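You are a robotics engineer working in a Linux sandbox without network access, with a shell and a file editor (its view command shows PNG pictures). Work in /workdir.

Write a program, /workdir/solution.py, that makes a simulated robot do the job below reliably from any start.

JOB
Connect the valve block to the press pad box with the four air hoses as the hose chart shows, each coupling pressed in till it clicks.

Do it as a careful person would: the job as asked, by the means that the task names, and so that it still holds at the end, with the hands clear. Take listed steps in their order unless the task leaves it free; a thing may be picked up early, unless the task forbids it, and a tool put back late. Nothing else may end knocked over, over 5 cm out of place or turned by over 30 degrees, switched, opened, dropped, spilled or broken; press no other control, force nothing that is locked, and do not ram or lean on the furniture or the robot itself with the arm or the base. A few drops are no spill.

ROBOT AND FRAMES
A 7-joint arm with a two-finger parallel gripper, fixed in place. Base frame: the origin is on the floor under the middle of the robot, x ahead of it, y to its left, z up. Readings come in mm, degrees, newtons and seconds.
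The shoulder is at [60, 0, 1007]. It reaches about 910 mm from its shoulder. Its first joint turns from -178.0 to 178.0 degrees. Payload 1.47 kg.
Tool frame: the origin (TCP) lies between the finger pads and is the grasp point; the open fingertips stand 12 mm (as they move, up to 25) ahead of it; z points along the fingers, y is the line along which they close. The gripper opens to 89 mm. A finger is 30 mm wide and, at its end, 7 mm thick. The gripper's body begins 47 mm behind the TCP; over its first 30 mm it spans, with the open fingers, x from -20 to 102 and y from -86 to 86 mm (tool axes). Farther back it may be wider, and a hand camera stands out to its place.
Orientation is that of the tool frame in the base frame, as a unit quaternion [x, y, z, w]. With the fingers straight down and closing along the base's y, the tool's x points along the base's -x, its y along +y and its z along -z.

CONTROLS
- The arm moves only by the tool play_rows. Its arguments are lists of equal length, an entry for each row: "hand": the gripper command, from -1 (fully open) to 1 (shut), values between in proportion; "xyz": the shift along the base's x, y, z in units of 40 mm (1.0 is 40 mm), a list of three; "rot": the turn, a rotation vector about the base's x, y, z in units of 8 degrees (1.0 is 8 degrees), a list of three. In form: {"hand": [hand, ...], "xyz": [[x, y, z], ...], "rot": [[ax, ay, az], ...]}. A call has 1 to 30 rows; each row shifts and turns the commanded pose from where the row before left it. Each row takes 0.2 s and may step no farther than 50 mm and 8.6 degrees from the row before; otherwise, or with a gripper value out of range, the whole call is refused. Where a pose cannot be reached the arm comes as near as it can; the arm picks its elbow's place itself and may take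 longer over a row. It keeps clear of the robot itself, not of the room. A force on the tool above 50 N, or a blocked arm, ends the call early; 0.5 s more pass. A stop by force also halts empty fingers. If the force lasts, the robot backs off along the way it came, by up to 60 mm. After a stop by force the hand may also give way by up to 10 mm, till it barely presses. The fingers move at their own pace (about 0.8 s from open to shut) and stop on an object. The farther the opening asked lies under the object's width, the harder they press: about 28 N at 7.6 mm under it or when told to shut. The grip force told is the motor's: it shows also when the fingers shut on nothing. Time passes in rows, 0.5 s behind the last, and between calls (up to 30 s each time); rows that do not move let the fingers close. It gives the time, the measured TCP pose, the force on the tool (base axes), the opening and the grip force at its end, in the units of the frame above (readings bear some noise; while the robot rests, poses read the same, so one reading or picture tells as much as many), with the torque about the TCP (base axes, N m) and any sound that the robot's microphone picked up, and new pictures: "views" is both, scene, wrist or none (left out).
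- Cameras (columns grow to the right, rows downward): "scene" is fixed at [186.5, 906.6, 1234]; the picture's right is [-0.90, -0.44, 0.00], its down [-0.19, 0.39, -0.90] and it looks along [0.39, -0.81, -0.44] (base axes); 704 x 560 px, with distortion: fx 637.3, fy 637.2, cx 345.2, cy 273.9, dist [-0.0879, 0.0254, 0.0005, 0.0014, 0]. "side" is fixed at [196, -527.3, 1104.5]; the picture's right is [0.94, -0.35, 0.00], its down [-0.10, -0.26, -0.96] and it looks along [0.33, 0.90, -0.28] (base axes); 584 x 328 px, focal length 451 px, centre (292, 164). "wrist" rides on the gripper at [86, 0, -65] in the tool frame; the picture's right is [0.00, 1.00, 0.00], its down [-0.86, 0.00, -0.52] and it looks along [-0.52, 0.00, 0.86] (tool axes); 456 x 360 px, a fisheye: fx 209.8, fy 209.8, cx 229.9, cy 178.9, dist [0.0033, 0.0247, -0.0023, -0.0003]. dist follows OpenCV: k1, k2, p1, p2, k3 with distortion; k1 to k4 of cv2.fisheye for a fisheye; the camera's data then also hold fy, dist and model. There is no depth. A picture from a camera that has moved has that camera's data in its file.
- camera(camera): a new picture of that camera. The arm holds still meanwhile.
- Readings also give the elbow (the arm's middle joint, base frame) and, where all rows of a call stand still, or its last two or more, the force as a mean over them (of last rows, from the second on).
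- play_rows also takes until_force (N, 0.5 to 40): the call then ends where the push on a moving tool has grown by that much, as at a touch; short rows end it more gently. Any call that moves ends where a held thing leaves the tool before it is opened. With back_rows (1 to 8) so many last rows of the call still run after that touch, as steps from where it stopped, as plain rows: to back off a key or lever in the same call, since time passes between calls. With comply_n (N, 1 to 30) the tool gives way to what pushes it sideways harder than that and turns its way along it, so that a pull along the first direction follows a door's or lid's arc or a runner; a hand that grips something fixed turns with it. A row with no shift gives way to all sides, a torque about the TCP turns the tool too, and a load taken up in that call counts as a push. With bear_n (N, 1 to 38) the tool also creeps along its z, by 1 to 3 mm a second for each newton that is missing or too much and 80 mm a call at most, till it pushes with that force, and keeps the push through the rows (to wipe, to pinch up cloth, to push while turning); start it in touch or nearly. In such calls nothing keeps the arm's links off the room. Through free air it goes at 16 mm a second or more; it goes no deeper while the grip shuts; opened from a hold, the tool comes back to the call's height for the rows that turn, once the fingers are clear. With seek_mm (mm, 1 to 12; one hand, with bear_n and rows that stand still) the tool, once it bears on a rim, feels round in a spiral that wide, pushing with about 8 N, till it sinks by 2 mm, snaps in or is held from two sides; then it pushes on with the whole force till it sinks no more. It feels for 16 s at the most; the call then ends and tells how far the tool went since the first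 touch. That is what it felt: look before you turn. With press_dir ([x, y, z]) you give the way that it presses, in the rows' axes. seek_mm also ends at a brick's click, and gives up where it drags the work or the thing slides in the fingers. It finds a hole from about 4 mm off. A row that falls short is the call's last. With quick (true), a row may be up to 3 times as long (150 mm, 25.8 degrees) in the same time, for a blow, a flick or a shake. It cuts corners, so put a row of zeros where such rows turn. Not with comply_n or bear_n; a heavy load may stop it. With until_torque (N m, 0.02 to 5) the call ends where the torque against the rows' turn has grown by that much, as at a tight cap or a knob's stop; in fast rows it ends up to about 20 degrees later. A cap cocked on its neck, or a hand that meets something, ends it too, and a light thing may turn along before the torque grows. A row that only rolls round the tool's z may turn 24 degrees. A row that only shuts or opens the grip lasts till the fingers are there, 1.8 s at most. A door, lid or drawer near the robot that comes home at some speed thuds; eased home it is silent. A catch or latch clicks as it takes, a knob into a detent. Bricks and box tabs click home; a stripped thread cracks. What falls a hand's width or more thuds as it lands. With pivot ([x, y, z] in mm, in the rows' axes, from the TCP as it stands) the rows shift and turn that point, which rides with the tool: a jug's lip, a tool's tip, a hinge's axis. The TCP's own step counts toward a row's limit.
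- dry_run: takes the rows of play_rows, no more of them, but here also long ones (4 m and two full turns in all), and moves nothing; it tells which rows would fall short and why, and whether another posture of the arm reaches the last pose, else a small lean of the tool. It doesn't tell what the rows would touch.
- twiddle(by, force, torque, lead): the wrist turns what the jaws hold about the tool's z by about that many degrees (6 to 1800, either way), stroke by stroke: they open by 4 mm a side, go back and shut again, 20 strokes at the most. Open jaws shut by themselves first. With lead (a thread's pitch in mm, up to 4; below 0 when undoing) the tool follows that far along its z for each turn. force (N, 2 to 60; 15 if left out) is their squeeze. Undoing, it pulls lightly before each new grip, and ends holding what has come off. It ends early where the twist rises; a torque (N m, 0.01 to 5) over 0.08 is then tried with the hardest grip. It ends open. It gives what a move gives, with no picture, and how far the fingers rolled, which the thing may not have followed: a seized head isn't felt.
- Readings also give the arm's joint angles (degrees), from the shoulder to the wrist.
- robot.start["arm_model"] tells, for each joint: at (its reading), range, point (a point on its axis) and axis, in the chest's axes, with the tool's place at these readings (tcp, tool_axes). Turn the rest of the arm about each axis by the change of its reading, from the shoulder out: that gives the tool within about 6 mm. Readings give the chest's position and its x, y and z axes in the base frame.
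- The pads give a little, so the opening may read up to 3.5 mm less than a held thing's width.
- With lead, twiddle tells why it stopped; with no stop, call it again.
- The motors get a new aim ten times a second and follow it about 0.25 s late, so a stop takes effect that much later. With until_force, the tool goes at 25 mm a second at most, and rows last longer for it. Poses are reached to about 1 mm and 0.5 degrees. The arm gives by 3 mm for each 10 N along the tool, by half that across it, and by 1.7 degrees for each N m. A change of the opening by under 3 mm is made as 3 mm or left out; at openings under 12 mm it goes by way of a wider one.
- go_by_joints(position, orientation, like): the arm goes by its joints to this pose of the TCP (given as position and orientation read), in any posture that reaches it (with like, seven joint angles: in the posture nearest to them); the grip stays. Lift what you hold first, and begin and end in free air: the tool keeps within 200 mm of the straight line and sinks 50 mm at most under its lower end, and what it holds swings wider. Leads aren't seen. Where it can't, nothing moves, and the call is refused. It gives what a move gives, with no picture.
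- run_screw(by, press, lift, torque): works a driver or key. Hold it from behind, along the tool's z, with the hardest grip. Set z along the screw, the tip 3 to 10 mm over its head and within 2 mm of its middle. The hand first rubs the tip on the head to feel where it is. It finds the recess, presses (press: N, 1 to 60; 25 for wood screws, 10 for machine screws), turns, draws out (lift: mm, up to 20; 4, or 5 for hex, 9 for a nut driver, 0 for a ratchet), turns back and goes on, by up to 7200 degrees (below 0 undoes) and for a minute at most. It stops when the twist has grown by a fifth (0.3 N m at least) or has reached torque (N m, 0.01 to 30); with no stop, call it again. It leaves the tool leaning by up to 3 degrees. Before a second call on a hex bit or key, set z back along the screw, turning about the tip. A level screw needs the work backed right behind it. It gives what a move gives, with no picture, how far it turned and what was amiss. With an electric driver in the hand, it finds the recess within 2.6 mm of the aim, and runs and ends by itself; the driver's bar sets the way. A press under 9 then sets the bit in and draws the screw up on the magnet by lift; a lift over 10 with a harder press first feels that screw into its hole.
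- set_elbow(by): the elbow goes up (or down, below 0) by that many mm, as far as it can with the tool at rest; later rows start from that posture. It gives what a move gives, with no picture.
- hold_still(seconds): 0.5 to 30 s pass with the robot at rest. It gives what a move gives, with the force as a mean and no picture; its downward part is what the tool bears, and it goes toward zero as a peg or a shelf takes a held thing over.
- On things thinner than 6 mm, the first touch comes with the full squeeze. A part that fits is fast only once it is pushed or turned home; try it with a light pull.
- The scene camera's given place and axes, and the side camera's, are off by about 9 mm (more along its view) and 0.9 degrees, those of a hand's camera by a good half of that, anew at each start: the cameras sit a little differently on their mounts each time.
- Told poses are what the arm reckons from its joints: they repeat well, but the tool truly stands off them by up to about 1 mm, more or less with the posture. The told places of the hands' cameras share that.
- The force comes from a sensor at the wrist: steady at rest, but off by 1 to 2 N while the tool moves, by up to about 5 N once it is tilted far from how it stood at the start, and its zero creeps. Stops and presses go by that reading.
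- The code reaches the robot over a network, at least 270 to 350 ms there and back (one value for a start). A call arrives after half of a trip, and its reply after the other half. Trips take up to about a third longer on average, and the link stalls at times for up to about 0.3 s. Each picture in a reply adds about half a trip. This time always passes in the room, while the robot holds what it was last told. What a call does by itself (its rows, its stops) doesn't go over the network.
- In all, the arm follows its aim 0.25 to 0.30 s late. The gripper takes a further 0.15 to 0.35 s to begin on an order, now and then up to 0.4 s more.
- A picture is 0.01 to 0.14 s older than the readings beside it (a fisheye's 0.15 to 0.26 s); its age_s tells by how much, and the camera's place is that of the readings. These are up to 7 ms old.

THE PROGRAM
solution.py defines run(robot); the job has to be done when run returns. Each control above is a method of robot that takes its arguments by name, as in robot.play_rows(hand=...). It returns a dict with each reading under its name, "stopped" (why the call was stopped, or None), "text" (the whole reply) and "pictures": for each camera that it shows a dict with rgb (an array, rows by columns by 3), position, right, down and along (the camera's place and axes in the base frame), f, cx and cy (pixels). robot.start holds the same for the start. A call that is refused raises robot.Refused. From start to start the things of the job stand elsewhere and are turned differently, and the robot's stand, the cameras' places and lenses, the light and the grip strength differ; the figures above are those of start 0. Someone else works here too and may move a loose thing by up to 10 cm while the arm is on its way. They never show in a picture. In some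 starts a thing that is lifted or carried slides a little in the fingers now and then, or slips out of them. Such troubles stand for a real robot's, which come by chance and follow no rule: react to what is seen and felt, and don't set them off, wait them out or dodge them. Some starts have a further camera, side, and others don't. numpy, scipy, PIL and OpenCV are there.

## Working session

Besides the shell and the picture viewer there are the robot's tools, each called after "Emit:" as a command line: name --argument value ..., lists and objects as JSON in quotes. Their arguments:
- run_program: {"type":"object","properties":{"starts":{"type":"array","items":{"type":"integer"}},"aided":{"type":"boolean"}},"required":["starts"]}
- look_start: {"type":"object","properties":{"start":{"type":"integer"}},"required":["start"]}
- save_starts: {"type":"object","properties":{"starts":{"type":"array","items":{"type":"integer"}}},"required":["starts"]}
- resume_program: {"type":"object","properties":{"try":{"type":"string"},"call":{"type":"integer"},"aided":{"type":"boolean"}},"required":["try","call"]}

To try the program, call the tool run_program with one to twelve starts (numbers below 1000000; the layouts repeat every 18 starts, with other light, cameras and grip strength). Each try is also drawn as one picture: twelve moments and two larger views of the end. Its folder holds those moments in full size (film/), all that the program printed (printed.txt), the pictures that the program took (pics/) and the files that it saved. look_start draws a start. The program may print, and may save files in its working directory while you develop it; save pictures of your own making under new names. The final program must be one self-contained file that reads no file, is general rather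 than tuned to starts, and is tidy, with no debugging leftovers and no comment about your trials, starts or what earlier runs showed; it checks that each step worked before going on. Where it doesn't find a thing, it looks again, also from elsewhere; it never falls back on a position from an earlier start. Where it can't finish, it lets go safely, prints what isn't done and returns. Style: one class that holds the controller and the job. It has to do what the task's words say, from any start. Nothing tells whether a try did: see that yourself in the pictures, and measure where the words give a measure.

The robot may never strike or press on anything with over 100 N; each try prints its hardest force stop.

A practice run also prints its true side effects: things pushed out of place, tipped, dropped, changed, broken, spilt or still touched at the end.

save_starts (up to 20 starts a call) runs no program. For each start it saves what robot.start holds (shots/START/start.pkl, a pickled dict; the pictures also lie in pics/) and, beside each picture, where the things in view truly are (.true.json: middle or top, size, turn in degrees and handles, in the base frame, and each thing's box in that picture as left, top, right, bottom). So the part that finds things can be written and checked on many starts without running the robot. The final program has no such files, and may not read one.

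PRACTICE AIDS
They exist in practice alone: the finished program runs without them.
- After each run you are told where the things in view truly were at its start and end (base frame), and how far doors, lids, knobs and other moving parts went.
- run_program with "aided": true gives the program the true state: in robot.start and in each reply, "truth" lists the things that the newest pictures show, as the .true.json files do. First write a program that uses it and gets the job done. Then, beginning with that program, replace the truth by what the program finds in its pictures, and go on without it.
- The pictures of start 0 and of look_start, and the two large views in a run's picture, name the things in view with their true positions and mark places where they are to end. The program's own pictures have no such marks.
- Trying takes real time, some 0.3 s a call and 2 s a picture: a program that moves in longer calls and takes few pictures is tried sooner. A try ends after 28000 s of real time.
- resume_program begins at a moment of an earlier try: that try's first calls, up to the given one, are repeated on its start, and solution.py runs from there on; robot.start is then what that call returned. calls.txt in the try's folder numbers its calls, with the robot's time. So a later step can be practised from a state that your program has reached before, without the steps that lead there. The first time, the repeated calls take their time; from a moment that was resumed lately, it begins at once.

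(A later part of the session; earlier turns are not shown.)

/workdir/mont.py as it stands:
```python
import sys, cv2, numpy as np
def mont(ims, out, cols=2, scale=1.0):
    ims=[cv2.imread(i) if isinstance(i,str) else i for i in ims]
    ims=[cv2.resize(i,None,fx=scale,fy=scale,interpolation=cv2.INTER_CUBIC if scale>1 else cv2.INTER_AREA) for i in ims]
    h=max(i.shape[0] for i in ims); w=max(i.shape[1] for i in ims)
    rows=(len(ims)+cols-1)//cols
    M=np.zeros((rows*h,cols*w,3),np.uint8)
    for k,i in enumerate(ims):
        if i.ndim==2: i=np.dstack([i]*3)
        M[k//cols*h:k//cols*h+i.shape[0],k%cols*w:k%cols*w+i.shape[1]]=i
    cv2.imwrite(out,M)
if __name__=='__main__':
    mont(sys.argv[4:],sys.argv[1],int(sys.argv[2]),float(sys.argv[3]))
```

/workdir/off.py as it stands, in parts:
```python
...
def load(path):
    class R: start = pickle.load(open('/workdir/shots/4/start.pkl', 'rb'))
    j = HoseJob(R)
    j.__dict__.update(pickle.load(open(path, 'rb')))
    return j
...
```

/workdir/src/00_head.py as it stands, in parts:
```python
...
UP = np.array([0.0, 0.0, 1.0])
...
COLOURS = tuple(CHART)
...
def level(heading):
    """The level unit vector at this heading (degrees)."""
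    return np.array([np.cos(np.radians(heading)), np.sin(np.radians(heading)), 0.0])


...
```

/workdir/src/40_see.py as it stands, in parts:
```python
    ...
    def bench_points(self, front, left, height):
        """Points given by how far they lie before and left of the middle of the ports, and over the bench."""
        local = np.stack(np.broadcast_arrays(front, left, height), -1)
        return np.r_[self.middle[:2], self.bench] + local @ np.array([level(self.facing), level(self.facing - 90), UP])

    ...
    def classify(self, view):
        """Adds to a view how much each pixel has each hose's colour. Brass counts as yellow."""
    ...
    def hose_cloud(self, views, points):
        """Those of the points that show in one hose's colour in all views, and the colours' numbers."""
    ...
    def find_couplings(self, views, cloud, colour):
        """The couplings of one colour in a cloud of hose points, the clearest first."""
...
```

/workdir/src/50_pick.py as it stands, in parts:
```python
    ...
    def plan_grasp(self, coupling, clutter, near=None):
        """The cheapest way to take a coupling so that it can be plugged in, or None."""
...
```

```bash
cd /workdir && cat src/50_pick.py src/60_plug.py src/70_job.py
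```

```text
    # ------------------------------------------------------------------ grasps

    @staticmethod
    def block_distance(points, blocks):
        """The distance of points from the nearest of some blocks, below 0 inside."""
        out = np.maximum(blocks.min(1) - points[..., None, :], points[..., None, :] - blocks.max(1))
        return (np.linalg.norm(np.maximum(out, 0), axis=-1) + np.minimum(out.max(-1), 0)).min(-1)

    @staticmethod
    def hold_of(pitch, bite):
        """A coupling's seat and axis in tool axes, where the pads reach past its axis by the bite."""
        c, s = np.cos(np.radians(pitch)), np.sin(np.radians(pitch))
        axis, far = np.array([c, 0, s]), np.array([-s, 0, c]) * np.sign(c)
        return (16 * abs(c) + 25 * s + SEAT_LEAD) * axis + (16 * s + 25 * abs(c) - bite) * far, axis

    @staticmethod
    def hand_pose(hold, seat, axis, way):
        """The tool pose that has a held coupling at this seat and axis, with the fingers pointing about this way."""
        frames = []
        for first, second in ((axis, way), (hold[1], UP)):
            across = unit(np.cross(first, second))
            frames.append(np.column_stack([first, across, np.cross(first, across)]))
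        axes = frames[0] @ frames[1].T
        return seat - axes @ hold[0], axes

    def hand_room(self, place, axes, gap):
        """How much room the hand has to spare from the bench, the boxes and the couplings that are plugged in."""
        points = self.hull(place[None], axes[None], gap)[0]
        body = (points - place) @ axes[:, 2] < -46
        room = min((self.fixture_distance(points) - 1 - 5 * body).min(), (points[:, 2] - self.bench - 8 * body).min())
        for label in self.seated:
            post = (self.ports[label] + np.outer([8, 19, 30], UP) - place) @ axes
            room = min(room, self.block_distance(post, np.vstack([self.finger_blocks(gap), BODY_BLOCKS])).min() - 10)
        return room

    def plan_grasp(self, coupling, clutter, near=None):
        """The cheapest way to take a coupling so that it can be plugged in, or None."""
        seat, axis = coupling["seat"], coupling["axis"]
        clutter = clutter[np.linalg.norm(clutter - seat, axis=1) < 220]
        clutter = np.unique(np.round(clutter / 8), axis=0) * 8
        clutter = clutter[np.linalg.norm(clutter - self.sleeve(coupling), axis=1) > 35]
        down = -UP if abs(axis[2]) < 0.9 else -level(self.facing)
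        grasps = []
        for (pitch, cost), roll in itertools.product(PITCHES, (0, -8, 8, *range(15, 360, 15))):
            way = Rotation.from_rotvec(roll * axis, degrees=True).apply(down)
            for bite in (11, 8.5, 6.7, 5.2, 4):
                hold = self.hold_of(pitch, bite)
                place, axes = self.hand_pose(hold, seat, axis, way)
                if axes[2, 2] > -0.15 or near is not None and Rotation.from_matrix(axes @ near.T).magnitude() > 0.6:
                    break
                if self.hand_room(place, axes, 21) > 0.5:
                    inside = self.block_distance((clutter - place) @ axes, np.vstack([self.finger_blocks(28), BODY_BLOCKS]))
                    grasps.append({"hold": hold, "place": place, "axes": axes, "pitch": pitch, "roll": roll, "bite": bite,
                                   "cost": cost + 0.12 * max(8.5 - bite, 0) ** 2 + 0.03 * (inside < 4).sum() + 1.5 * (1 + axes[2, 2])})
                    break
        best = None
        for grasp in sorted(grasps, key=lambda grasp: grasp["cost"])[:30]:
            if best is not None and grasp["cost"] + 0.3 > best["cost"]:
                break
            if near is None:
                postures = self.postures(grasp["place"], grasp["axes"])
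            else:
                postures, miss = self.inverse(grasp["place"], grasp["axes"], self.joints, 20, 0.02)
                postures = postures[miss < 1]
            for posture in postures[:3]:
                _, miss = self.inverse(grasp["place"] - 90 * grasp["axes"][:, 2], grasp["axes"], posture, 12, 0)
                cost = grasp["cost"] + 0.6 * self.strain(posture)
                if miss[0] < 1 and (best is None or cost < best["cost"]):
                    best = dict(grasp, posture=posture, cost=cost)
        return best

    def plan_opening(self, grasp, clutter):
        """The opening, and the shift across the coupling, with which the fingers meet the least on their way in."""
        local = (clutter - grasp["place"]) @ grasp["axes"]
        options = []
        for gap in (20, 24, 28):
            play = gap / 2 - self.scale * SLEEVE_RADIUS
            for shift in np.linspace(-play, play, 9):
                depth = -self.block_distance(local - [0, shift, 0], self.finger_blocks(gap)[:4])
                caught = (np.abs(local - [0, shift, 8]) < [16, gap / 2, 17]).all(1)
                room = self.hand_room(grasp["place"] + grasp["axes"] @ [0, shift, -1], grasp["axes"], gap)
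                cost = ramp(depth, -1.5, 1.5).sum() + 2 * caught.sum() + 200 * max(-room, 0)
                options.append((cost / 30 + 0.06 * max(5 - play + abs(shift), 0) ** 2, gap, shift))
        return min(options)

    def come_down(self, place, axes, posture):
        """Takes the hand to a low pose by way of one above it."""
        for height in (250, 200, 150, 100):
            above = np.r_[place[:2], max(place[2], self.bench + height)]
            joints, miss = self.inverse(above, axes, posture, 20, 0.03)
            if miss[0] < 1 and self.strain(joints[0]) < self.strain(posture) + 1.5 and self.travel(above, axes, joints):
                self.glide(place, axes)
                return np.linalg.norm(self.place - place) < 10
        return False

    def inspect(self, coupling, grasp):
        """Looks at a coupling from close by. Gives its pose anew, and points of what lies round it."""
        axes = grasp["axes"]
        places = []
        for side in (-55, 55, 0):
            for distance in range(165, 300, 20):
                place = self.view_place(self.sleeve(coupling), axes, distance) + side * axes[:, 1]
                if self.hand_room(place, axes, 36) > 15:
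                    places.append(place)
                    break
        if len(places) < 2 or not self.come_down(places[0], axes, grasp["posture"]):
            return None, None
        views = []
        for place in places:
            self.glide(place, axes)
            views.append(self.classify(self.look()))
        coupling = self.fit_coupling(views, coupling["colour"], coupling["seat"], coupling["axis"], (2.0, 0.12))
        outline = coupling["seat"] + np.outer(np.linspace(NIPPLE_END, BOOT_END - 14, 32) * self.scale, coupling["axis"])
        radii = np.interp(np.linspace(NIPPLE_END, BOOT_END - 14, 32), [SLEEVE_END - 1, SLEEVE_END + 3, -3, 1],
                          [BOOT_RADIUS, SLEEVE_RADIUS, SLEEVE_RADIUS, NIPPLE_RADIUS]) * self.scale + 1.5
        for view in views:
            sizes = radii * view["f"] / np.linalg.norm(outline - self.camera_pose(view)[0], axis=1)
            for pixel, size in zip(self.project(view, outline), sizes):
                cv2.circle(view["open"], np.round(pixel * 4).astype(int).tolist(), int(size * 4), 0, -1, shift=2)
        grid = self.sleeve(coupling) + np.mgrid[-50:51:2, -50:51:2, -50:51:2].reshape(3, -1).T
        return coupling, self.hose_cloud(views, grid[grid[:, 2] > self.bench + 2.5])[0]

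    def pick(self, coupling, grasp, cloud):
        """Takes a coupling up. Gives how it lies in the hand, or None."""
        self.grip(36)
        coupling, clutter = self.inspect(coupling, grasp)
        if coupling is None or coupling["mark"] < CLEAR_MARKS[coupling["colour"]]:
            self.note("not there", coupling and coupling["mark"])
            return None
        grasp = self.plan_grasp(coupling, cloud[0], near=self.axes)
        if grasp is None:
            self.note("no grasp")
            return None
        cost, gap, shift = self.plan_opening(grasp, clutter)
        self.note("pick", coupling["colour"], round(coupling["mark"], 2), coupling["seat"] - UP * self.bench, coupling["axis"],
                  grasp["pitch"], grasp["roll"], grasp["bite"], round(grasp["cost"], 1), round(cost, 1), gap, round(shift, 1))
        axes = grasp["axes"]
        place = grasp["place"] + shift * axes[:, 1]
        self.hand = 1 - gap / 44.4
        self.glide(place - 70 * axes[:, 2], axes)
        self.glide(place - 28 * axes[:, 2], axes, step=15)
        self.settle()
        reply = self.glide(place, axes, step=4, until_force=6)
        self.settle()
        short = (place - self.place) @ axes[:, 2]
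        self.note("down", (place - self.place) @ axes, reply["stopped"])
        if short > 2.5:
            self.play(np.outer([2, -4, 5, -6, 6, -6, 3, 0], axes[:, 1]), bear_n=5)
            self.note("wiggled", (place - self.place) @ axes, self.force)
            self.play([-3 * axes[:, 2]])
        self.hand = 1.0
        self.play([-shift / 2 * axes[:, 1]] * 2)
        self.grip(0)
        self.note("gap", self.gap, self.force)
        hold = (coupling["seat"] - self.place) @ self.axes * [1, 0, 1], unit(coupling["axis"] @ self.axes * [1, 0, 1])
        if not self.holds_coupling():
            self.grip(28)
            return None
        self.glide(self.place - 30 * axes[:, 2] + 20 * UP, step=10)
        return hold

    # ------------------------------------------------------------------ plugging in

    def way_in(self, label):
        """The level direction in which the hand comes at a port."""
        back = heading_of(self.box_frame(VALVES if label in VALVES else CUSHIONS)[1][:, 0])
        return level(back + np.clip((heading_of(self.ports[label]) - back) / 2, -15, 15))

    def see_hold(self, view, hold):
        """How a coupling lies between the fingers: so that its parts divide the picture into the evenest patches."""
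        eye = (self.camera_pose(view)[0] - view["place"]) @ view["axes"]
        rear = hold[0] + self.scale * SLEEVE_END * hold[1]
        down, across = np.mgrid[-8:22:0.45, -5.6:5.7:0.8]
        window = rear + down[..., None] * unit(np.cross(rear - eye, [0, 1, 0])) + across[..., None] * [0, 1, 0]
        tones = np.sqrt(self.sample(view, view["rgb"].astype(np.float32), view["place"] + window @ view["axes"].T))
        tones = (tones - 0.6 * tones.mean(-1, keepdims=True)).reshape(-1, 3)
        tones -= tones.mean(0)
        rays = (window - eye).reshape(-1, 3)
        shifts, tilts = np.mgrid[-5:5.1:0.3, -21:21.1:1].reshape(2, -1)
        axes = Rotation.from_rotvec(np.outer(tilts, [0, 1, 0]), degrees=True).apply(hold[1])
        near = np.cross(axes, [0, 1, 0])
        seats = hold[0] - 24 * (hold[1] - axes) + shifts[:, None] * near
        rims = []
        for along, radius in ((BOOT_END, NIPPLE_RADIUS), (SLEEVE_END, BOOT_RADIUS), (SLEEVE_END, SLEEVE_RADIUS),
                              (NUT_END, SLEEVE_RADIUS), (0, NUT_RADIUS)):
            centres = seats + self.scale * along * axes - eye
            depth = (centres * axes).sum(1, keepdims=True) / (axes @ rays.T)
            down = depth * (near @ rays.T) - (centres * near).sum(1, keepdims=True)
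            inside = np.hypot(down, depth * rays[:, 1] + eye[1]) < self.scale * radius
            rims.append((inside, down < 0, np.abs(depth * rays[:, 1] + eye[1]) < self.scale * radius))
        parts = [inside | above & within for inside, above, within in rims]
        patches = np.select([*parts[:2], rims[2][0], rims[2][1], *parts[3:]], range(1, 7))
        explained = sum((((patches == i) @ tones) ** 2).sum(1) / ((patches == i).sum(1) + 1) for i in range(7))
        misfit = np.log(1 - explained / (tones ** 2).sum())
        best = np.argmin(misfit + 0.0005 * tilts ** 2 + 0.01 * shifts ** 2)
        self.note("hold", round(shifts[best], 1), tilts[best], round(misfit[best], 2), round(np.median(misfit), 2))
        return (seats[best], axes[best]), misfit[best]

    def load(self, force, shift=(0.0, 0.0, 0.0)):
        """Shifts the commanded pose by what the arm gives between the force felt and the one wanted."""
        at, _, points, pivots = self.forward(self.joints[None])
        levers = np.cross(pivots[0], at - points[0])
        excess = self.force - self.tare - force * UP
        give = JOINT_GIVE * levers @ (excess * [0.5, 0.5, 1])
        self.play([give @ levers + HAND_GIVE * excess + shift, np.zeros(3)], [np.degrees(give @ pivots[0]), np.zeros(3)])

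    def unload(self):
        for _ in range(4):
            if np.linalg.norm(self.force - self.tare) > 2.5:
                self.load(0)

    def stir(self, radius, turns=1):
        """Moves the tool round a small level circle."""
        path = [np.zeros(3)] + [radius * level(60 * i) for i in range(6 * turns + 1)] + [np.zeros(3)]
        self.play(np.diff(path, axis=0))

    def bear_down(self, point, anchor, forces, floor):
        """Presses down harder and harder, with a point of the tool kept over the anchor, till a click or the floor."""
        for force in forces:
            offset = self.place + self.axes @ point - anchor
            self.note("  bear", offset, self.force - self.tare, self.gap, self.clicked)
            if self.clicked or offset[2] < floor:
                break
            self.load(force, -0.8 * offset * [1, 1, 0])
            if not self.clicked and force in forces[1::2]:
                self.stir(1.3)
        self.note("  bore", self.place + self.axes @ point - anchor, self.force - self.tare, self.gap, self.clicked)

    def carry(self, hold, label):
        """Takes the held coupling to before its port, pointing down."""
        way = self.way_in(label)
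        front = (self.place - self.middle) @ level(self.facing)
        self.glide(np.r_[self.place[:2], max(self.place[2], self.bench + 110)], step=20)
        if front < 80:
            self.glide(self.place + (90 - front) * level(self.facing), step=20)
        postures = self.postures(*self.hand_pose(hold, self.ports[label], -UP, way))
        slant = unit(-UP + 0.45 * np.sign(hold[1][0]) * way)
        place, axes = self.hand_pose(hold, self.ports[label] - 100 * way + 60 * UP, slant, way)
        for posture in sorted(postures, key=lambda joints: self.strain(joints) + np.abs(joints - self.joints).sum() / 200):
            if self.travel(place, axes, posture):
                return True
        return False

    def holds_coupling(self):
        return abs(self.gap - 2 * self.scale * SLEEVE_RADIUS) < 2.0

    def insert(self, hold, label):
        """Puts the held coupling into its port and presses it. Tells whether its nipple is in the port."""
        way = self.way_in(label)
        for side in (25, -25):
            self.glide(*self.hand_pose(hold, self.ports[label] - 55 * way + side * np.cross(UP, way) + 35 * UP, -UP, way), step=15)
            view = self.look()
            if label in self.follow_box(VALVES if label in VALVES else CUSHIONS, [view]):
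                break
        if not self.holds_coupling():
            return False
        seen, _ = self.see_hold(view, hold)
        port, way = self.ports[label], self.way_in(label)
        length = NIPPLE_END * self.scale
        self.glide(*self.hand_pose(hold, port - 35 * way + (length + 5) * UP, -UP, way), step=15)
        self.glide(*self.hand_pose(hold, port + (length + 4) * UP, -UP, way), step=10)
        self.look()
        self.tare, self.clicked = self.force, False

        def offset():
            return self.place + self.axes @ hold[0] - port

        self.glide(*self.hand_pose(hold, port + 3 * UP, -UP, way), step=2, until_force=3)
        self.load(5)
        if offset()[2] > length - 5:
            self.stir(1.8)
            self.load(6)
        self.note("  in", offset(), self.force - self.tare)
        if offset()[2] > length - 2.5:
            self.play(np.zeros((8, 3)), bear_n=8, seek_mm=6, press_dir=[0, 0, -1])
            self.load(6)
            self.note("  seek", offset(), self.force - self.tare)
            port = port + offset() * [1, 1, 0]
        if not self.clicked and offset()[2] > length - 2.5:
            self.unload()
            return False
        self.bear_down(hold[0], port, (10, 14, 18, 22, 26, 29, 32, 35), 1.0)
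        self.unload()
        return True

    def press_home(self, hold, label):
        """Presses a coupling that stands in its port home by its shoulder."""
        corner = np.array([15.0 * np.sign(hold[1][0]), 0.0, 24.0])
        shoulder = self.ports[label] - self.scale * SLEEVE_END * UP
        self.grip(22)
        self.glide(shoulder + 12 * UP - self.axes @ corner, step=12)
        self.grip(10.5)
        self.settle()
        self.tare = self.force
        self.glide(shoulder - self.axes @ corner, step=2, until_force=3)
        self.bear_down(corner, shoulder, (8, 16, 22, 28, 33, 38, 41, 43), -3.0)
        self.unload()

    def put_down(self):
        """Lays what the fingers hold on the bench before the boxes."""
        left = np.clip((self.place - self.middle) @ level(self.facing - 90), -170, 170)
        axes = tool_frame(heading_of(self.axes[:, 1]) + 90, 15)
        self.glide(self.place + 25 * UP, step=15)
        self.glide(self.bench_points(135, left, 100), axes, step=15)
        self.glide(self.bench_points(135, left, 35), step=10, until_force=3)
        self.grip(30)

    def plug(self, hold, label):
        """Plugs the held coupling into its port and lets go of it. Tells whether it clicked."""
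        if not (self.carry(hold, label) and self.insert(hold, label)):
            self.note("put down", self.gap)
            self.put_down()
            return False
        if not self.clicked:
            self.press_home(hold, label)
        self.grip(24)
        self.glide(self.place - 60 * self.axes[:, 2], step=15)
        self.look()
        self.glide(self.place + 70 * level(self.facing) + 30 * UP, tool_frame(heading_of(self.axes[:, 1]) + 90, -45 * np.sign(hold[1][0])), step=20)
        return self.clicked

    # ------------------------------------------------------------------ the job

    def scan(self):
        """Looks along the bench. Gives the views and the points of the hoses in them."""
        self.glide(np.r_[self.place[:2], max(self.place[2], self.bench + 150)])
        self.grip(89)
        spots = [self.bench_points(front, left, 230) for front, left in ((220, 240), (170, 80), (230, -80), (180, -240))]
        if np.linalg.norm(spots[-1] - self.place) < np.linalg.norm(spots[0] - self.place):
            spots.reverse()
        views = [self.classify(self.look()) for spot in spots
                 if any(self.travel(spot, tool_frame(self.facing + 180, lean)) for lean in (38, 22))]
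        for labels in (VALVES, CUSHIONS):
            for label in self.follow_box(labels, views):
                self.seated.pop(label, None)
        return views, self.hose_cloud(views, self.bench_points(*np.mgrid[-140:330:4, -520:520:4, 3:280:4]))

    def next_move(self, views, cloud):
        """The coupling to plug in next, its grasp and its port's label, or None."""
        moves = []
        for colour, labels in CHART.items():
            empty = [label for label in labels if label not in self.seated]
            found = [coupling for coupling in (self.find_couplings(views, cloud, colour) if empty else ())
                     if coupling["mark"] > CLEAR_MARKS[colour]
                     and all(np.linalg.norm(self.sleeve(coupling) - self.ports[label] - 19 * UP) > 14 for label in self.seated)]
            for coupling in found[:len(empty)]:
                grasp = self.plan_grasp(coupling, cloud[0])
                self.note("  option", colour, round(coupling["mark"], 2), grasp and round(grasp["cost"], 1))
                if grasp is None:
                    continue
                label = max(empty, key=lambda label: (self.ports[label] - coupling["seat"]) @ coupling["axis"])
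                cost = grasp["cost"] + 3 * len(empty) + (coupling["seat"] - self.middle) @ level(self.facing) / 60
                cost += 2 * sum(np.linalg.norm(place - coupling["seat"]) < 15 for place in self.failures)
                moves.append((cost, coupling, grasp, label))
        return min(moves, key=lambda move: move[0])[1:] if moves else None

    def connect(self):
        self.survey()
        for _ in range(self.limit):
            self.tag = "scan"
            views, cloud = self.scan()
            if len(self.seated) == len(self.ports):
                break
            move = self.next_move(views, cloud)
            if move is None:
                break
            coupling, grasp, label = move
            self.tag = "inspect"
            hold = self.pick(coupling, grasp, cloud)
            self.tag, self.held = "held", hold
            if hold is not None and self.plug(hold, label):
                self.seated[label] = coupling["colour"]
            else:
                self.failures.append(coupling["seat"])
            self.note("RESULT", coupling["colour"], label, label in self.seated)
```

```bash
cd /workdir && cat dev.py exp.py off.py show.py scenes.py t10.py
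```

```text
import pickle, time, traceback
np.set_printoptions(precision=1, suppress=True, linewidth=200, legacy='1.25')
class Dev(HoseJob):
    def __init__(self, robot):
        self.log = []; self.trace = []; self.notes = []; self.scenes = []
        cam = robot.camera
        class Proxy:
            def __getattr__(p, name): return getattr(robot, name)
            def camera(p, **kw):
                r = cam(**kw); self.truth = r.get('truth'); return r
        super().__init__(Proxy())
    def look(self):
        v = super().look(); self.log.append(v)
        v.update(t=self.reply['t'], joints=self.joints, truth=self.truth, hold=getattr(self, 'held', None), tag=getattr(self, 'tag', ''), ports=dict(self.ports), seated=dict(self.seated))
        return v
    def scan(self, *a, **k):
        r = super().scan(*a, **k)
        self.scenes.append(cv2.imencode('.jpg', self.robot.camera(camera='scene')['pictures']['scene']['rgb'][..., ::-1])[1])
        return r
    def read(self, r):
        super().read(r)
        if r.get('heard') not in (None, 'snap'): self.note('HEARD', r['heard'])
        if r.get('stopped') and 'changed by' not in r['stopped']: self.note('STOPPED', r['stopped'][:150])
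        return r
    def play(self, shifts, turns=None, **o):
        a = (self.place, self.axes, self.force, self.joints)
        r = super().play(shifts, turns, **o)
        self.trace.append((r['t'], np.sum(shifts, 0), None if turns is None else np.sum(turns, 0), len(shifts), o, a, (self.place, self.axes, self.force, r['torque'], self.gap, r.get('heard'))))
        return r
    def note(self, *a):
        self.notes.append('[%d|%d] ' % (self.reply['t'], len(self.log)) + ' '.join(map(str, a)))
    def dump(self):
        self.log = [{k: x for k, x in v.items() if k not in ('classes', 'open', 'slender')} for v in self.log]
        st = {k: v for k, v in self.__dict__.items() if k not in ('robot', 'reply')}
        pickle.dump(st, open('log.pkl', 'wb'))
        open('notes.txt', 'w').write('\n'.join(self.notes) + '\n')
        print(len(self.seated), 'seated;', ' '.join(n.split()[3] + n.split()[4][0] for n in self.notes if 'RESULT' in n))
def run(robot):
    j = Dev(robot); j.limit = 11
    try:
        j.connect()
    except Exception:
        print(traceback.format_exc()[-600:])
    finally:
        j.dump()
"""offline helpers: load a logged state into a HoseJob built from the current sources"""
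import glob, pickle, time, sys
exec(''.join(open(f).read() for f in sorted(glob.glob('/workdir/src/*.py'))))
from mont import mont
np.set_printoptions(precision=2, suppress=True, linewidth=200)
def load(path):
    class R: start = pickle.load(open('/workdir/shots/4/start.pkl', 'rb'))
    j = HoseJob(R)
    j.__dict__.update(pickle.load(open(path, 'rb')))
    return j
def up(im, k=2): return cv2.resize(im, None, fx=k, fy=k, interpolation=cv2.INTER_CUBIC)
def cls(v): return np.clip((v['classes']@np.array([(0,0,255),(255,80,0),(0,220,255),(255,255,255)]))*v['open'][...,None]+(1-v['open'][...,None])*[0,60,0],0,255).astype(np.uint8)
HoseJob.note = lambda self, *a: print(*a)
def draw_hold(j, v, hold, k=5, box=(180,190,265,280)):
    im=up(np.clip(np.sqrt(v['rgb'][box[1]:box[3],box[0]:box[2],::-1]/255.)*290,0,255).astype(np.uint8),k)
    s,a=hold; n=np.cross(a,[0,-1,0]); t=np.radians(np.arange(0,360,15))[:,None]
    for al,r in ((0,6.9),(-8,7.7),(-30,7.7),(-30,4.3),(-37,4.3)):
        P=s+j.scale*(al*a+r*(np.cos(t)*n+np.sin(t)*[0,1,0]))
        for p in j.project(v,v['place']+P@v['axes'].T):
            cv2.circle(im,tuple(((p-box[:2]+.5)*k).astype(int).tolist()),1,(0,255,0) if al in(0,-37) else (255,0,255),-1)
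    return im
def draw_coupling(j, v, c, k=5, half=36):
    m=j.project(v,c['seat']-12*c['axis']).round().astype(int); o=m-half
    im=cv2.warpAffine(v['rgb'][...,::-1],np.array([[k,0,-k*o[0]],[0,k,-k*o[1]]],float),(2*half*k,)*2,flags=cv2.INTER_CUBIC)
    a=c['axis']; ray=j.camera_pose(v)[0]-c['seat']; s=unit(np.cross(a,ray)); n=np.cross(s,a); t=np.radians(np.arange(-90,91,30))[:,None]
    for al,r in ((NIPPLE_END,3.2),(0,6.9),(NUT_END,7.7),(SLEEVE_END,7.7),(BOOT_END,4.3)):
        for p in j.project(v,c['seat']+j.scale*(al*a+r*(np.cos(t)*n+np.sin(t)*s))):
            cv2.circle(im,tuple(((p-o)*k).round().astype(int).tolist()),1,(0,255,0),-1)
    return im
def truth_c(v,p): return min((np.array(t['centre']) for t in v['truth'] if 'coupl' in t['name']),key=lambda c:np.linalg.norm(c-p))
"""show.py RUN idx... [-c x0,y0,x1,y1] [-s scale] [-n cols]: montage of logged wrist views"""
import sys, pickle, glob, cv2, numpy as np
from mont import mont
a=sys.argv[1:]; crop=None; sc=1; cols=4; ims=[]; L=None
while a:
    x=a.pop(0)
    if x=='-c': crop=list(map(int,a.pop(0).split(',')))
    elif x=='-s': sc=float(a.pop(0))
    elif x=='-n': cols=int(a.pop(0))
    elif '_' in x: r,n=x.split('_'); L=pickle.load(open(f'runs/{int(r):03d}_start{n}/log.pkl','rb'))['log']; nm=x
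    else:
        im=L[int(x)]['rgb'][...,::-1]
        if crop: im=im[crop[1]:crop[3],crop[0]:crop[2]]
        im=cv2.resize(im,None,fx=sc,fy=sc,interpolation=cv2.INTER_CUBIC)
        cv2.putText(im,nm+':'+x,(2,12),0,0.45,(0,255,0),1); ims.append(im)
mont(ims,'v/a.png',cols)
import sys,pickle,cv2,numpy as np
from mont import mont
ims=[];cols=4;sc=.62
for x in sys.argv[1:]:
    if x[0]=='s': sc=float(x[1:]); continue
    if x[0]=='n': cols=int(x[1:]); continue
    if '_' in x: r,n=x.split('_'); S=pickle.load(open(f'runs/{int(r):03d}_start{n}/log.pkl','rb'))['scenes']; nm=x; continue
    for k in (range(len(S)) if x=='all' else [int(x)]):
        im=cv2.resize(cv2.imdecode(S[k],1),None,fx=sc,fy=sc,interpolation=cv2.INTER_AREA); cv2.putText(im,f'{nm}:{k}',(2,12),0,.45,(0,255,0)); ims.append(im)
mont(ims,'v/a.png',cols)
"""trace check: t10.py RUN_START:k ..."""
from off import *
ims=[]
for x in sys.argv[1:]:
    r,k=x.split(':'); a,n=r.split('_'); k=int(k)
    j=load(f'runs/{int(a):03d}_start{n}/log.pkl'); V=j.log[k:k+4]
    j.ports=V[0]['ports']; j.seated=V[0]['seated']
    V=[j.classify(v) for v in V]
    cl=j.hose_cloud(V,j.bench_points(*np.mgrid[-140:330:4,-520:520:4,3:280:4]))
    v=V[1]; im=up(v['rgb'][...,::-1]); out=[]
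    for c in COLOURS:
        S=[l for l,cc in j.seated.items() if cc==c]
        if len(S)==2: continue
        F=[f for f in j.find_couplings(V,cl,c) if f['mark']>CLEAR_MARKS[c] and all(np.linalg.norm(f['seat']-j.ports[l])>15 for l in j.seated)]
        E=[dict(colour=c,seat=j.ports[l],axis=-UP) for l in S]+F
        if not E: continue
        t=time.time(); P,m=j.trace_hose(V,E[0])
        for p,mm in zip(j.project(v,P),m): cv2.circle(im,tuple((p*2+.5).round().astype(int).tolist()),2,(0,255,0) if mm>.15 else (255,0,255),-1)
        cov=np.median([j.sample(w,w['classes'],np.vstack([P[1:-6],(P[1:-6]+P[2:-5])/2])[None])[0] for w in V],0)
        d=np.linalg.norm(P-(E[1]['seat']-37*E[1]['axis']),axis=1) if len(E)>1 else np.zeros(1)
        out.append(f"{c} L{d.argmin()*8/j.scale:.0f}/{d.min():.0f} zmax{P[:,2].max()-j.bench:.0f} cov{(cov>.6).sum(0)}")
    print(x,*out,round(time.time()-t,1)); ims.append(im[:520,60:860])
mont(ims,'v/a.png',3,.75)
```

```bash
cd /workdir && python scenes.py 13_4 all && cat runs/013_start4/notes.txt | grep -v "bear\|option" | head -80
```

```text
[65|10] box 1 4 [1 1 1 1] [0.1 0.3 0. ]
[65|10] box HEEL 4 [1 1 1 1] [ 0.2 -0.   0. ]
[92|13] pick black 0.75 [583.  102.4   8. ] [-0.1  1.   0. ] 158 0 6.7 0.7 0.0 28 -1.6
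[100|13] down [-0.3  0.1 -0.3] None
[103|13] gap 15.3 [-0.1 -0.2  0.6]
[116|14] box 1 4 [1 1 1 1] [-0.2 -0.2  0. ]
[116|14] hold 0.1 2.0 -1.57 -0.96
[129|15]   in [-0.2 -0.1  7.6] [1.1 0.5 4.8]
[137|15]   bore [-0.8 -0.1 -1.4] [ 1.   1.  16.9] 15.3 True
[145|16] RESULT black 4 True
[166|20] box 1 3 [1 1 1 0] [0.1 0.5 0. ]
[166|20] box HEEL 4 [1 1 1 1] [-0.1  0.2  0. ]
[198|23] pick black 0.73 [519.  134.9   7.4] [-1.   0.1 -0. ] 158 0 6.7 1.6 0.3 28 0.0
[206|23] down [0.  0.6 0.2] None
[209|23] gap 15.3 [ 0.4  0.  -0.5]
[221|24] box HEEL 4 [1 1 1 1] [ 0.3 -0.6  0. ]
[221|24] hold 1.9 8.0 -1.57 -1.0
[233|25]   in [-1.5  0.5  9.7] [-1.8  0.4  5.6]
[252|25]   seek [3.  0.  3.9] [-0.9  1.3  5.3]
[264|25]   bore [-1.1  0.1 -1.8] [ 1.6  0.2 22.2] 15.3 True
[272|26] RESULT black BALL True
[291|30] box 1 3 [1 1 1 0] [-0.  -0.4  0. ]
[291|30] box HEEL 3 [1 1 0 1] [-0.   0.2  0. ]
[320|33] pick yellow 0.85 [543.1 179.4   7.8] [ 0.5 -0.9  0. ] 158 0 6.7 0.7 0.0 28 0.0
[329|33] down [ 0.1 -0.5  0.1] None
[332|33] gap 15.3 [0.6 0.7 0.3]
[344|34] box HEEL 3 [1 1 0 1] [-0.2 -0.   0. ]
[344|34] hold -0.2 0.0 -1.33 -0.63
[357|35]   in [-1.   0.5  7.5] [ 0.7 -0.6  5.5]
[364|35]   bore [-0.8  0.2 -1. ] [ 0.6 -0.2 19.2] 15.3 True
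[374|36] RESULT yellow TOE True
[393|40] box 1 3 [1 1 1 0] [-0.4 -0.1  0. ]
[393|40] box HEEL 3 [1 1 0 0] [0.2 0.1 0. ]
[420|43] pick yellow 0.79 [428.5  16.4   7.9] [-0.9 -0.5  0. ] 158 0 6.7 0.5 33.5 20 -2.4
[429|43] down [-0.5  0.3  0.9] None
[432|43] gap 15.3 [0.9 0.  1.6]
[444|44] box 1 2 [1 0 1 0] [ 0.1 -0.2  0. ]
[444|44] hold 4.0 -2.0 -0.77 -0.43
[456|45]   in [-0.2  0.  15.4] [0.2 0.3 6.5]
[475|45]   seek [-3.1  3.9 13.2] [-1.2 -0.4  6.1]
[476|45] put down 15.3
[485|45] RESULT yellow 3 False
[506|49] box 1 3 [1 1 1 0] [0.2 0.8 0. ]
[506|49] box HEEL 2 [0 1 0 0] [-0.3 -0.   0. ]
[536|52] pick yellow 0.86 [513.6 280.   12. ] [-0.8  0.5 -0.2] 158 15 11 0.5 19.3 20 1.2
[544|52] down [-0.3 -0.3 -0.1] None
[547|52] gap 15.3 [ 0.1 -0.8  1.9]
[559|53] box 1 2 [1 1 0 0] [ 0.2 -0.6  0. ]
[562|54] box 1 1 [1 0 0 0] [-0.3  0.1  0. ]
[562|54] hold 0.7 1.0 -1.23 -0.68
[575|55]   in [-0.5 -0.4  8.6] [0.9 0.1 5.7]
[586|55]   bore [-0.6 -0.3 -0.6] [ 2.8  1.4 20.2] 15.3 True
[594|56] RESULT yellow 3 True
[616|60] box 1 3 [1 1 0 0] [-0.2  0.2  0. ]
[616|60] box HEEL 3 [1 1 0 0] [0.  0.7 0. ]
[642|63] pick blue 0.69 [435.2   1.2   7.9] [-0.8  0.6  0. ] 158 0 6.7 0.5 24.0 28 -6.4
[650|63] down [0.5 0.1 0.3] None
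[653|63] gap 15.3 [ 0.6 -0.2  0.2]
[665|64] box 1 1 [1 0 0 0] [-0.  -0.3  0. ]
[670|65] box 1 2 [1 1 0 0] [-0.2 -0.2  0. ]
[670|65] hold -0.2 0.0 -1.36 -0.76
[682|66]   in [-0.4 -0.4  7.6] [0.5 0.5 5. ]
[690|66]   bore [-0.4 -0.2 -1.1] [ 0.8  0.6 16.9] 15.3 True
[698|67] RESULT blue 2 True
[719|71] box 1 1 [1 0 0 0] [0.  0.3 0. ]
[719|71] box HEEL 2 [0 1 0 0] [ 0.  -0.3  0. ]
[745|74] pick red 0.71 [654.  102.9  45.2] [-0.  -1.  -0.1] 165 0 8.5 3.0 4.1 20 -0.6
[754|74] down [-0.1 -0.4 -0.2] None
[757|74] gap 15.3 [ 0.4 -0.3  0.7]
[770|75] box HEEL 1 [1 0 0 0] [ 0.4 -0.3  0. ]
[774|76] box HEEL 1 [1 0 0 0] [-0.2  0.1  0. ]
[774|76] hold 0.7 -1.0 -0.86 -0.5
[786|77]   in [ 0.4 -0.2  9.6] [1.6 0.2 5.3]
[804|77]   seek [ 0.1 -0.2  5. ] [ 0.5 -1.2  7.2]
[815|77]   bore [ 0.1 -0.  -0.3] [ 2.2  0.7 20.3] 15.3 True
[826|78] RESULT red WAIST True
[845|82] box 1 2 [1 0 0 0] [ -5.2 -23.8   0. ]
[845|82] box HEEL 2 [1 0 0 0] [-0.1 -0.2  0. ]
[873|85] pick blue 0.71 [505.4 349.8   7.8] [-0.6  0.8  0. ] 158 0 6.7 0.8 0.2 28 0.0
[881|85] down [-0.4  0.4  0.1] None
```

View /workdir/v/a.png

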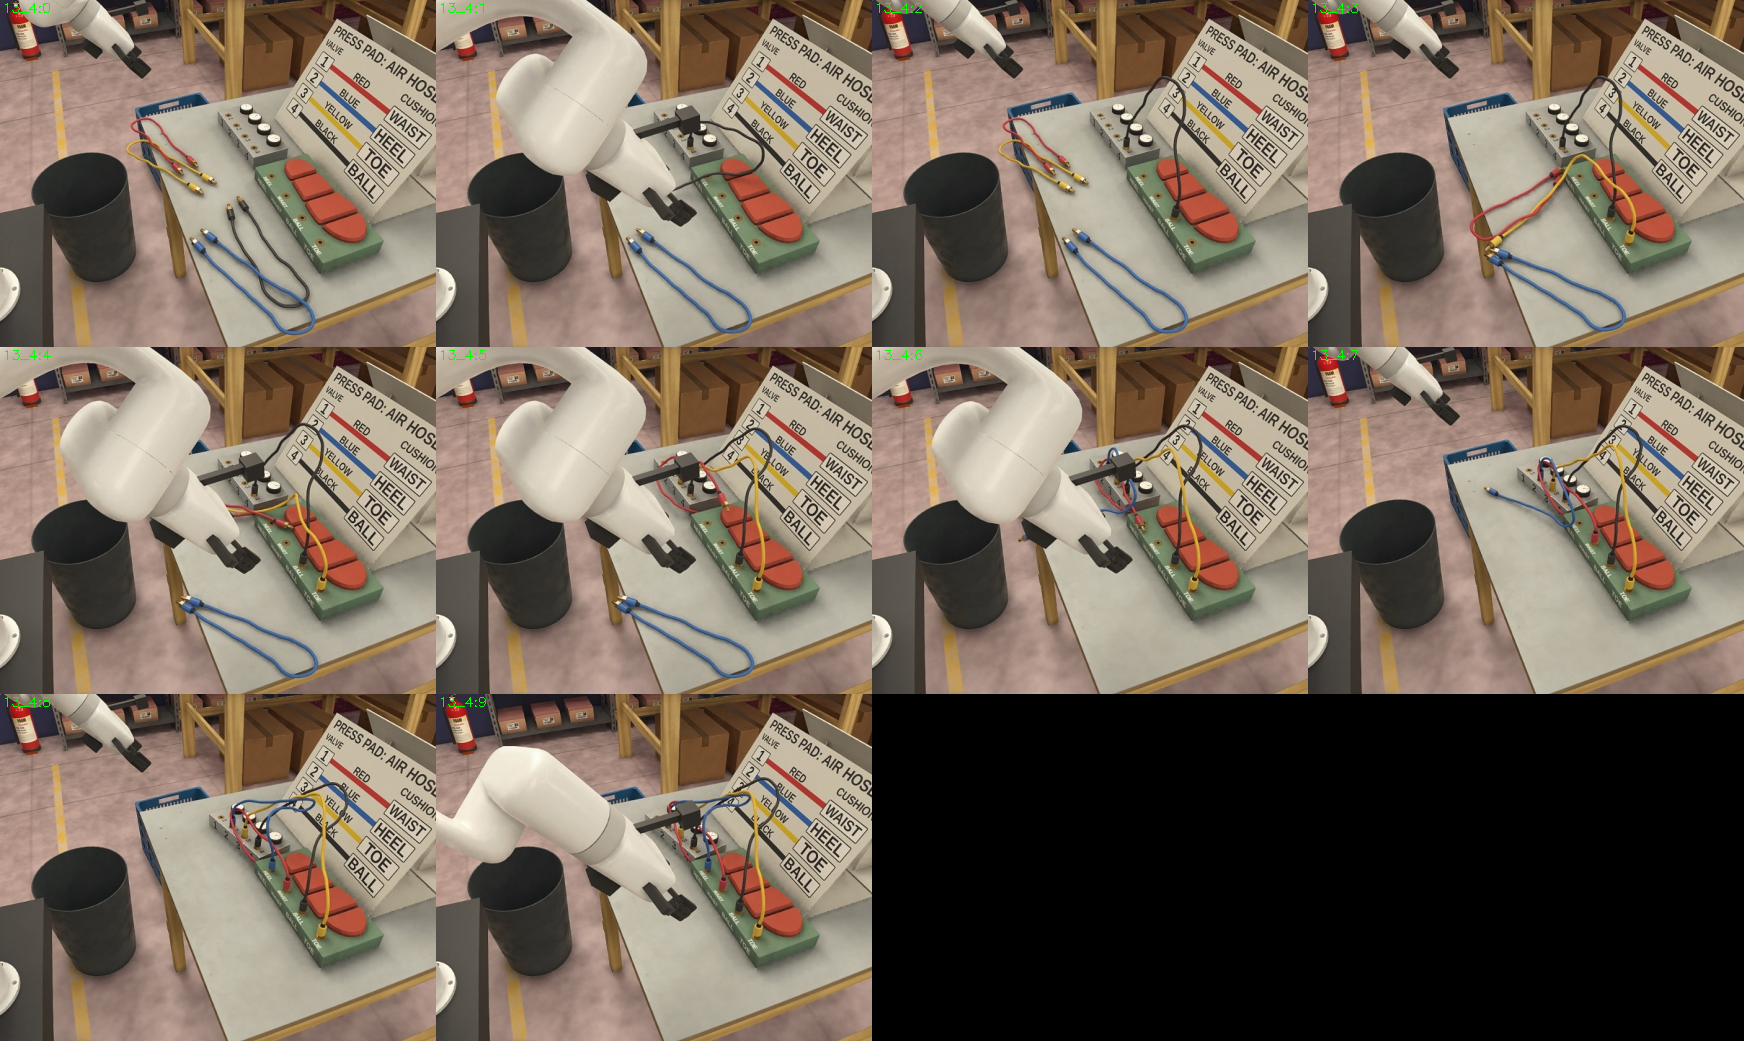

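```bash
cd /workdir && python scenes.py s.55 n5 13_12 all 13_0 all && grep "RESULT\|pick" runs/013_start12/notes.txt | cut -c1-70
```

```text
[91|13] pick black 0.73 [607.8 138.2   8.1] [0.3 1.  0. ] 158 0 6.7 0.
[144|16] RESULT black 4 True
[189|23] pick black 0.75 [519.  191.3   6. ] [-1.   0.2 -0.2] 158 0 11
[255|26] RESULT black BALL True
[299|33] pick yellow 0.87 [608.3 293.7   8. ] [ 0.3 -1.   0. ] 158 0 6
[327|33] RESULT yellow TOE False
[381|40] pick yellow 0.86 [556.1   8.6   8. ] [-0.3 -0.9  0. ] 158 0 6
[408|40] RESULT yellow TOE False
[451|47] pick yellow 0.78 [520.6   1.7   6. ] [-0.8 -0.5 -0.2] 158 0 1
[511|50] RESULT yellow TOE True
[552|57] pick yellow 0.87 [501.9 -39.2   6.3] [-0.4 -0.9 -0.1] 158 0 1
[617|60] RESULT yellow 3 True
[657|67] pick red 0.81 [492.2 185.2   5. ] [-1.   0.  -0.3] 158 0 11 0
[720|70] RESULT red WAIST True
[768|77] pick red 0.78 [586.7 130.7   7.1] [-0.8 -0.3 -0.5] 158 -8 11 
[843|80] RESULT red 1 True
[885|87] pick blue 0.69 [487.3  58.2   8. ] [-0.  1.  0.] 158 0 6.7 0.
[939|90] RESULT blue 2 True
```

View /workdir/v/a.png

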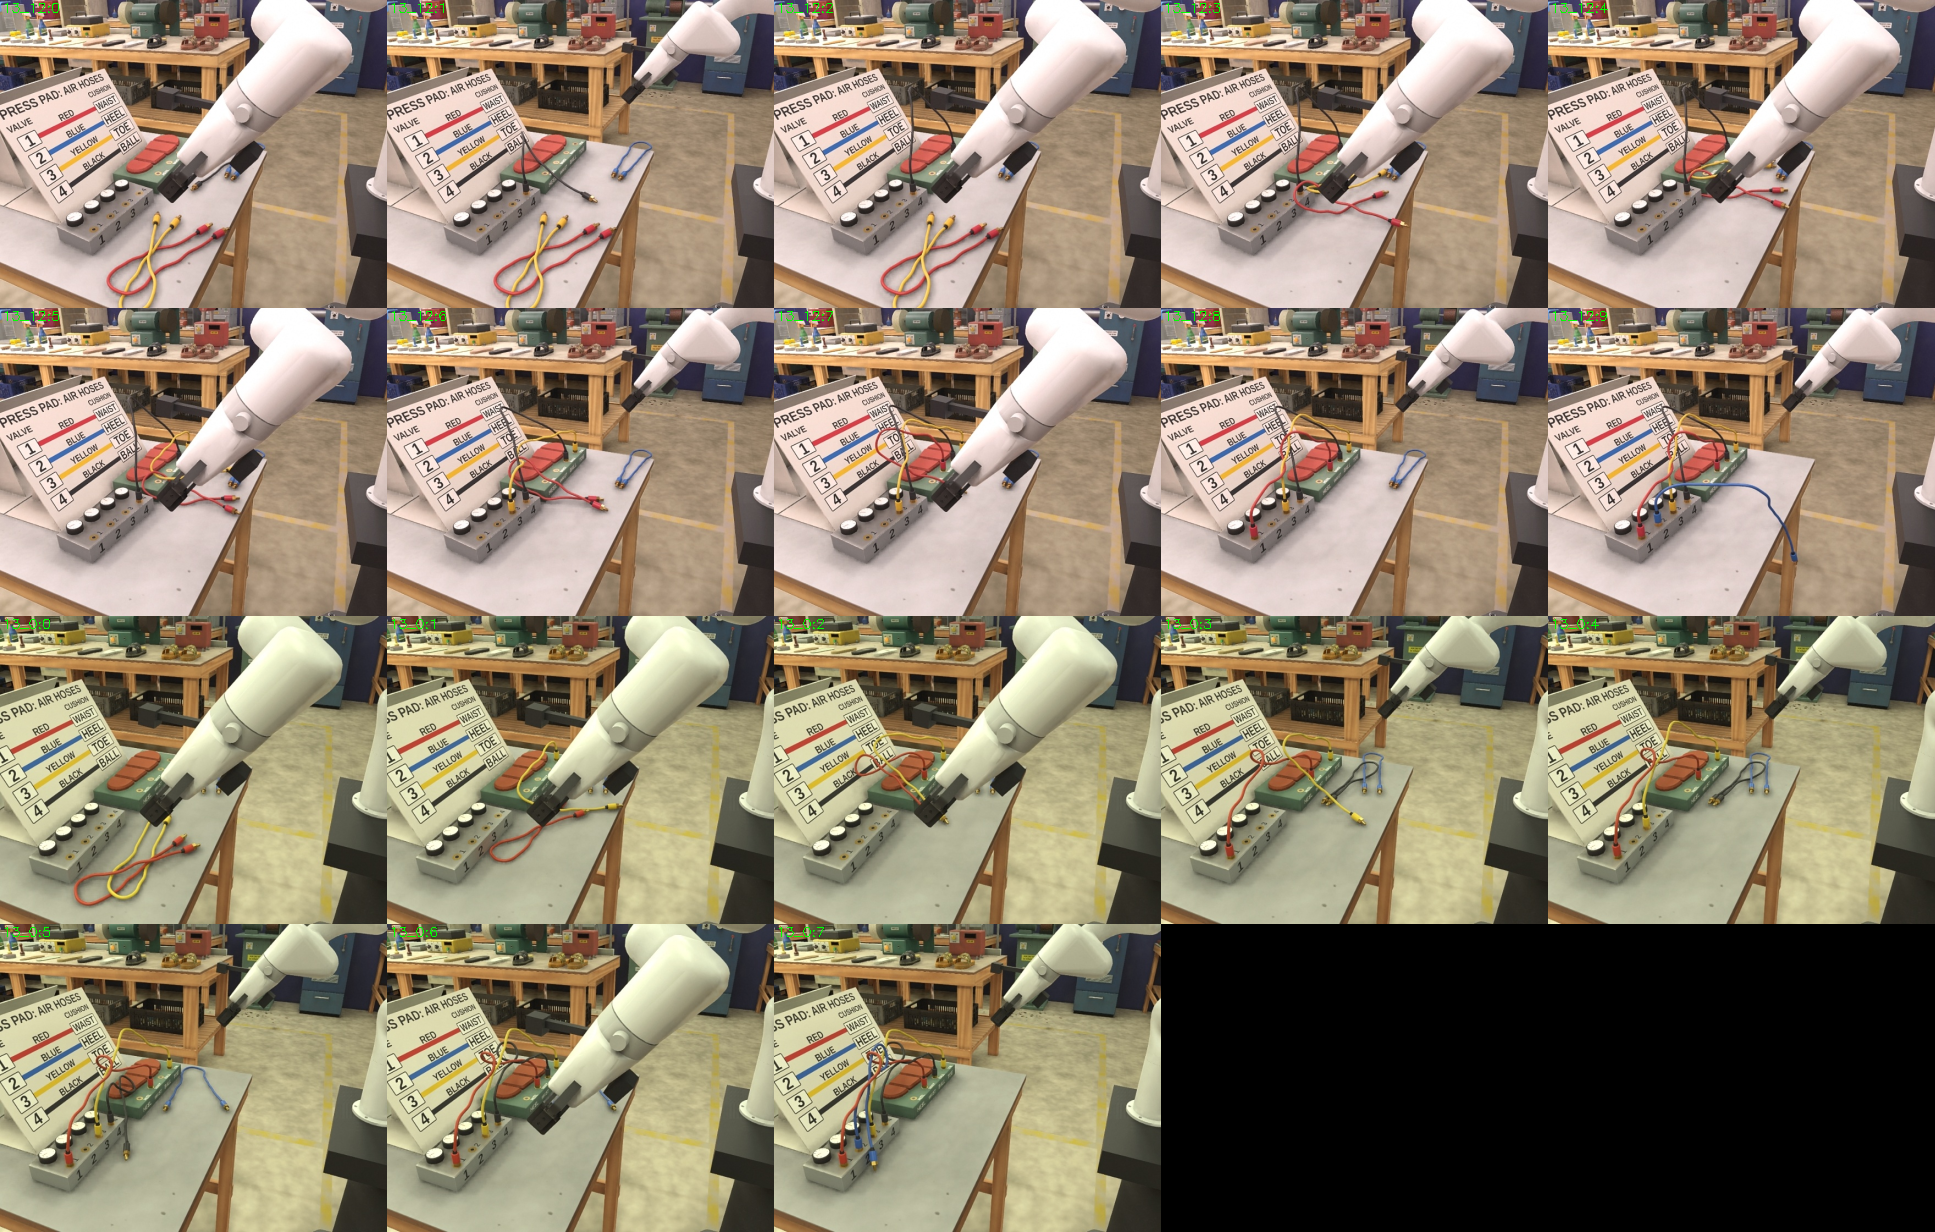

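```bash
cd /workdir && cat > t11.py <<'E'
"""t11.py RUN_START:k : couplings, marks and grasps of a scan"""
from off import *
ims=[]
for x in sys.argv[1:]:
    r,k=x.split(':'); a,n=r.split('_'); k=int(k)
    j=load(f'runs/{int(a):03d}_start{n}/log.pkl'); V=[]
    while k<len(j.log) and j.log[k]['tag']=='scan' and len(V)<4: V.append(j.log[k]); k+=1
    j.ports=V[0]['ports']; j.seated=V[0]['seated']
    V=[j.classify(v) for v in V]
    cl=j.hose_cloud(V,j.bench_points(*np.mgrid[-140:330:4,-520:520:4,3:280:4]))
    B=np.array([level(j.facing),level(j.facing-90),UP]); O=np.r_[j.middle[:2],j.bench]
    for c in COLOURS:
        if sum(cc==c for cc in j.seated.values())==2: continue
        print(c,'truth',[(B@(np.array(t['centre'])-O)).round() for t in V[1]['truth'] or [] if 'coupl' in t['name'] and c in t['name']])
        for f in j.find_couplings(V,cl,c)[:3]:
            g=j.plan_grasp(f,cl[0])
            print('  ',round(f['mark'],2),(B@(f['seat']-12*f['axis']-O)).round(),B@f['axis'],g and (g['pitch'],g['roll'],g['bite'],round(g['cost'],1)))
    ims+=[v['rgb'][:300,:,::-1] for v in V]
mont(ims,'v/a.png',2,2)
E
python t11.py 13_0:76; tail -4 runs/013_start0/notes.txt; python -c "
import pickle;print(pickle.load(open('shots/4/start.pkl','rb'))['arm_model'])"; grep refused runs/013*/notes.txt | cut -c1-330
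```

```text
blue truth [array([ -1., 178.,  50.]), array([ 30., 175.,  20.])]
   0.63 [ 30. 176.  19.] [ 0.4   0.47 -0.79] None
   0.53 [ -1. 178.  48.] [ 0.02  0.03 -1.  ] None
   0.33 [104. 363.  31.] [ 0.98 -0.15 -0.12] None
[786|75]   bore [-0.3 -0.5 -2.1] [ 1.7  1.1 21.3] 15.1 True
[796|76] RESULT blue 2 True
[815|80] box HEEL 2 [1 0 0 0] [-0.2 -0.   0. ]
[815|80]   option blue 0.63 None
{'at': [94.26, -41.5, -61.4, 119.57, -35.77, 84.58, -135.8], 'range': [[-175.0, 175.0], [-116.0, 118.0], [-175.0, 175.0], [-3.0, 181.0], [-175.0, 175.0], [-95.0, 178.0], [-175.0, 175.0]], 'point': [[60.0, 0.0, 0.0], [60.0, 0.0, 0.0], [74.4, -193.6, 219.4], [119.0, -171.4, 236.1], [399.3, 37.8, 266.6], [399.3, 37.8, 266.6], [453.9, 90.8, 169.7]], 'axis': [[0.0, 0.0, 1.0], [-0.9972, -0.0742, 0.0], [0.0492, -0.6608, 0.7489], [-0.5262, 0.6202, 0.5818], [0.7141, 0.6937, -0.0937], [-0.6968, 0.7173, -0.0001], [0.0007, 0.0005, -1.0]], 'slides': [False, False, False, False, False, False, False], 'tcp': [454.0, 90.9, 19.9], 'tool_axes': [[-1.0, 0.0004, -0.0007], [0.0004, 1.0, 0.0005], [0.0007, 0.0005, -1.0]]}
runs/013_start0/notes.txt:[328|33] refused [ 56.8  45.2   7.   80.9 114.8 -35.2 -90.4] it found no way there; nothing moved
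runs/013_start0/notes.txt:[754|73] refused [ 58.4  35.3   0.5  98.3 109.4 -26.8 -82.3] it found no way there; nothing moved
runs/013_start12/notes.txt:[318|33] refused [-10.3   4.7   4.1 156.3  -3.5 -24.8   1.1] it found no way there; nothing moved
runs/013_start12/notes.txt:[399|40] refused [-10.1   4.5   3.9 156.3  -3.5 -24.4   1.2] it found no way there; nothing moved
runs/013_start12/notes.txt:[568|57] refused [ 60.2  31.7 -14.6 105.6 114.7 -23.6 -78.5] it found no way there; nothing moved
runs/013_start12/notes.txt:[787|77] refused [ 43.6  50.5  16.2  71.7 112.3 -45.8 -89.9] it found no way there; nothing moved
runs/013_start12/notes.txt:[900|87] refused [ 52.   36.5  -1.5  95.1 114.3 -30.6 -82.9] it found no way there; nothing moved
runs/013_start8/notes.txt:[220|23] refused [ 23.7   6.  -23.8 158.6  11.5 -27.7  -1.1] it found no way there; nothing moved
runs/013_start8/notes.txt:[681|60] refused [ 45.3  35.9  -6.7  97.9 114.1 -23.5 -84.9] it found no way there; nothing moved
runs/013_start8/notes.txt:[1018|90] refused [ 38.1  44.8   7.3  81.2 115.9 -34.4 -92.3] it found no way there; nothing moved
```

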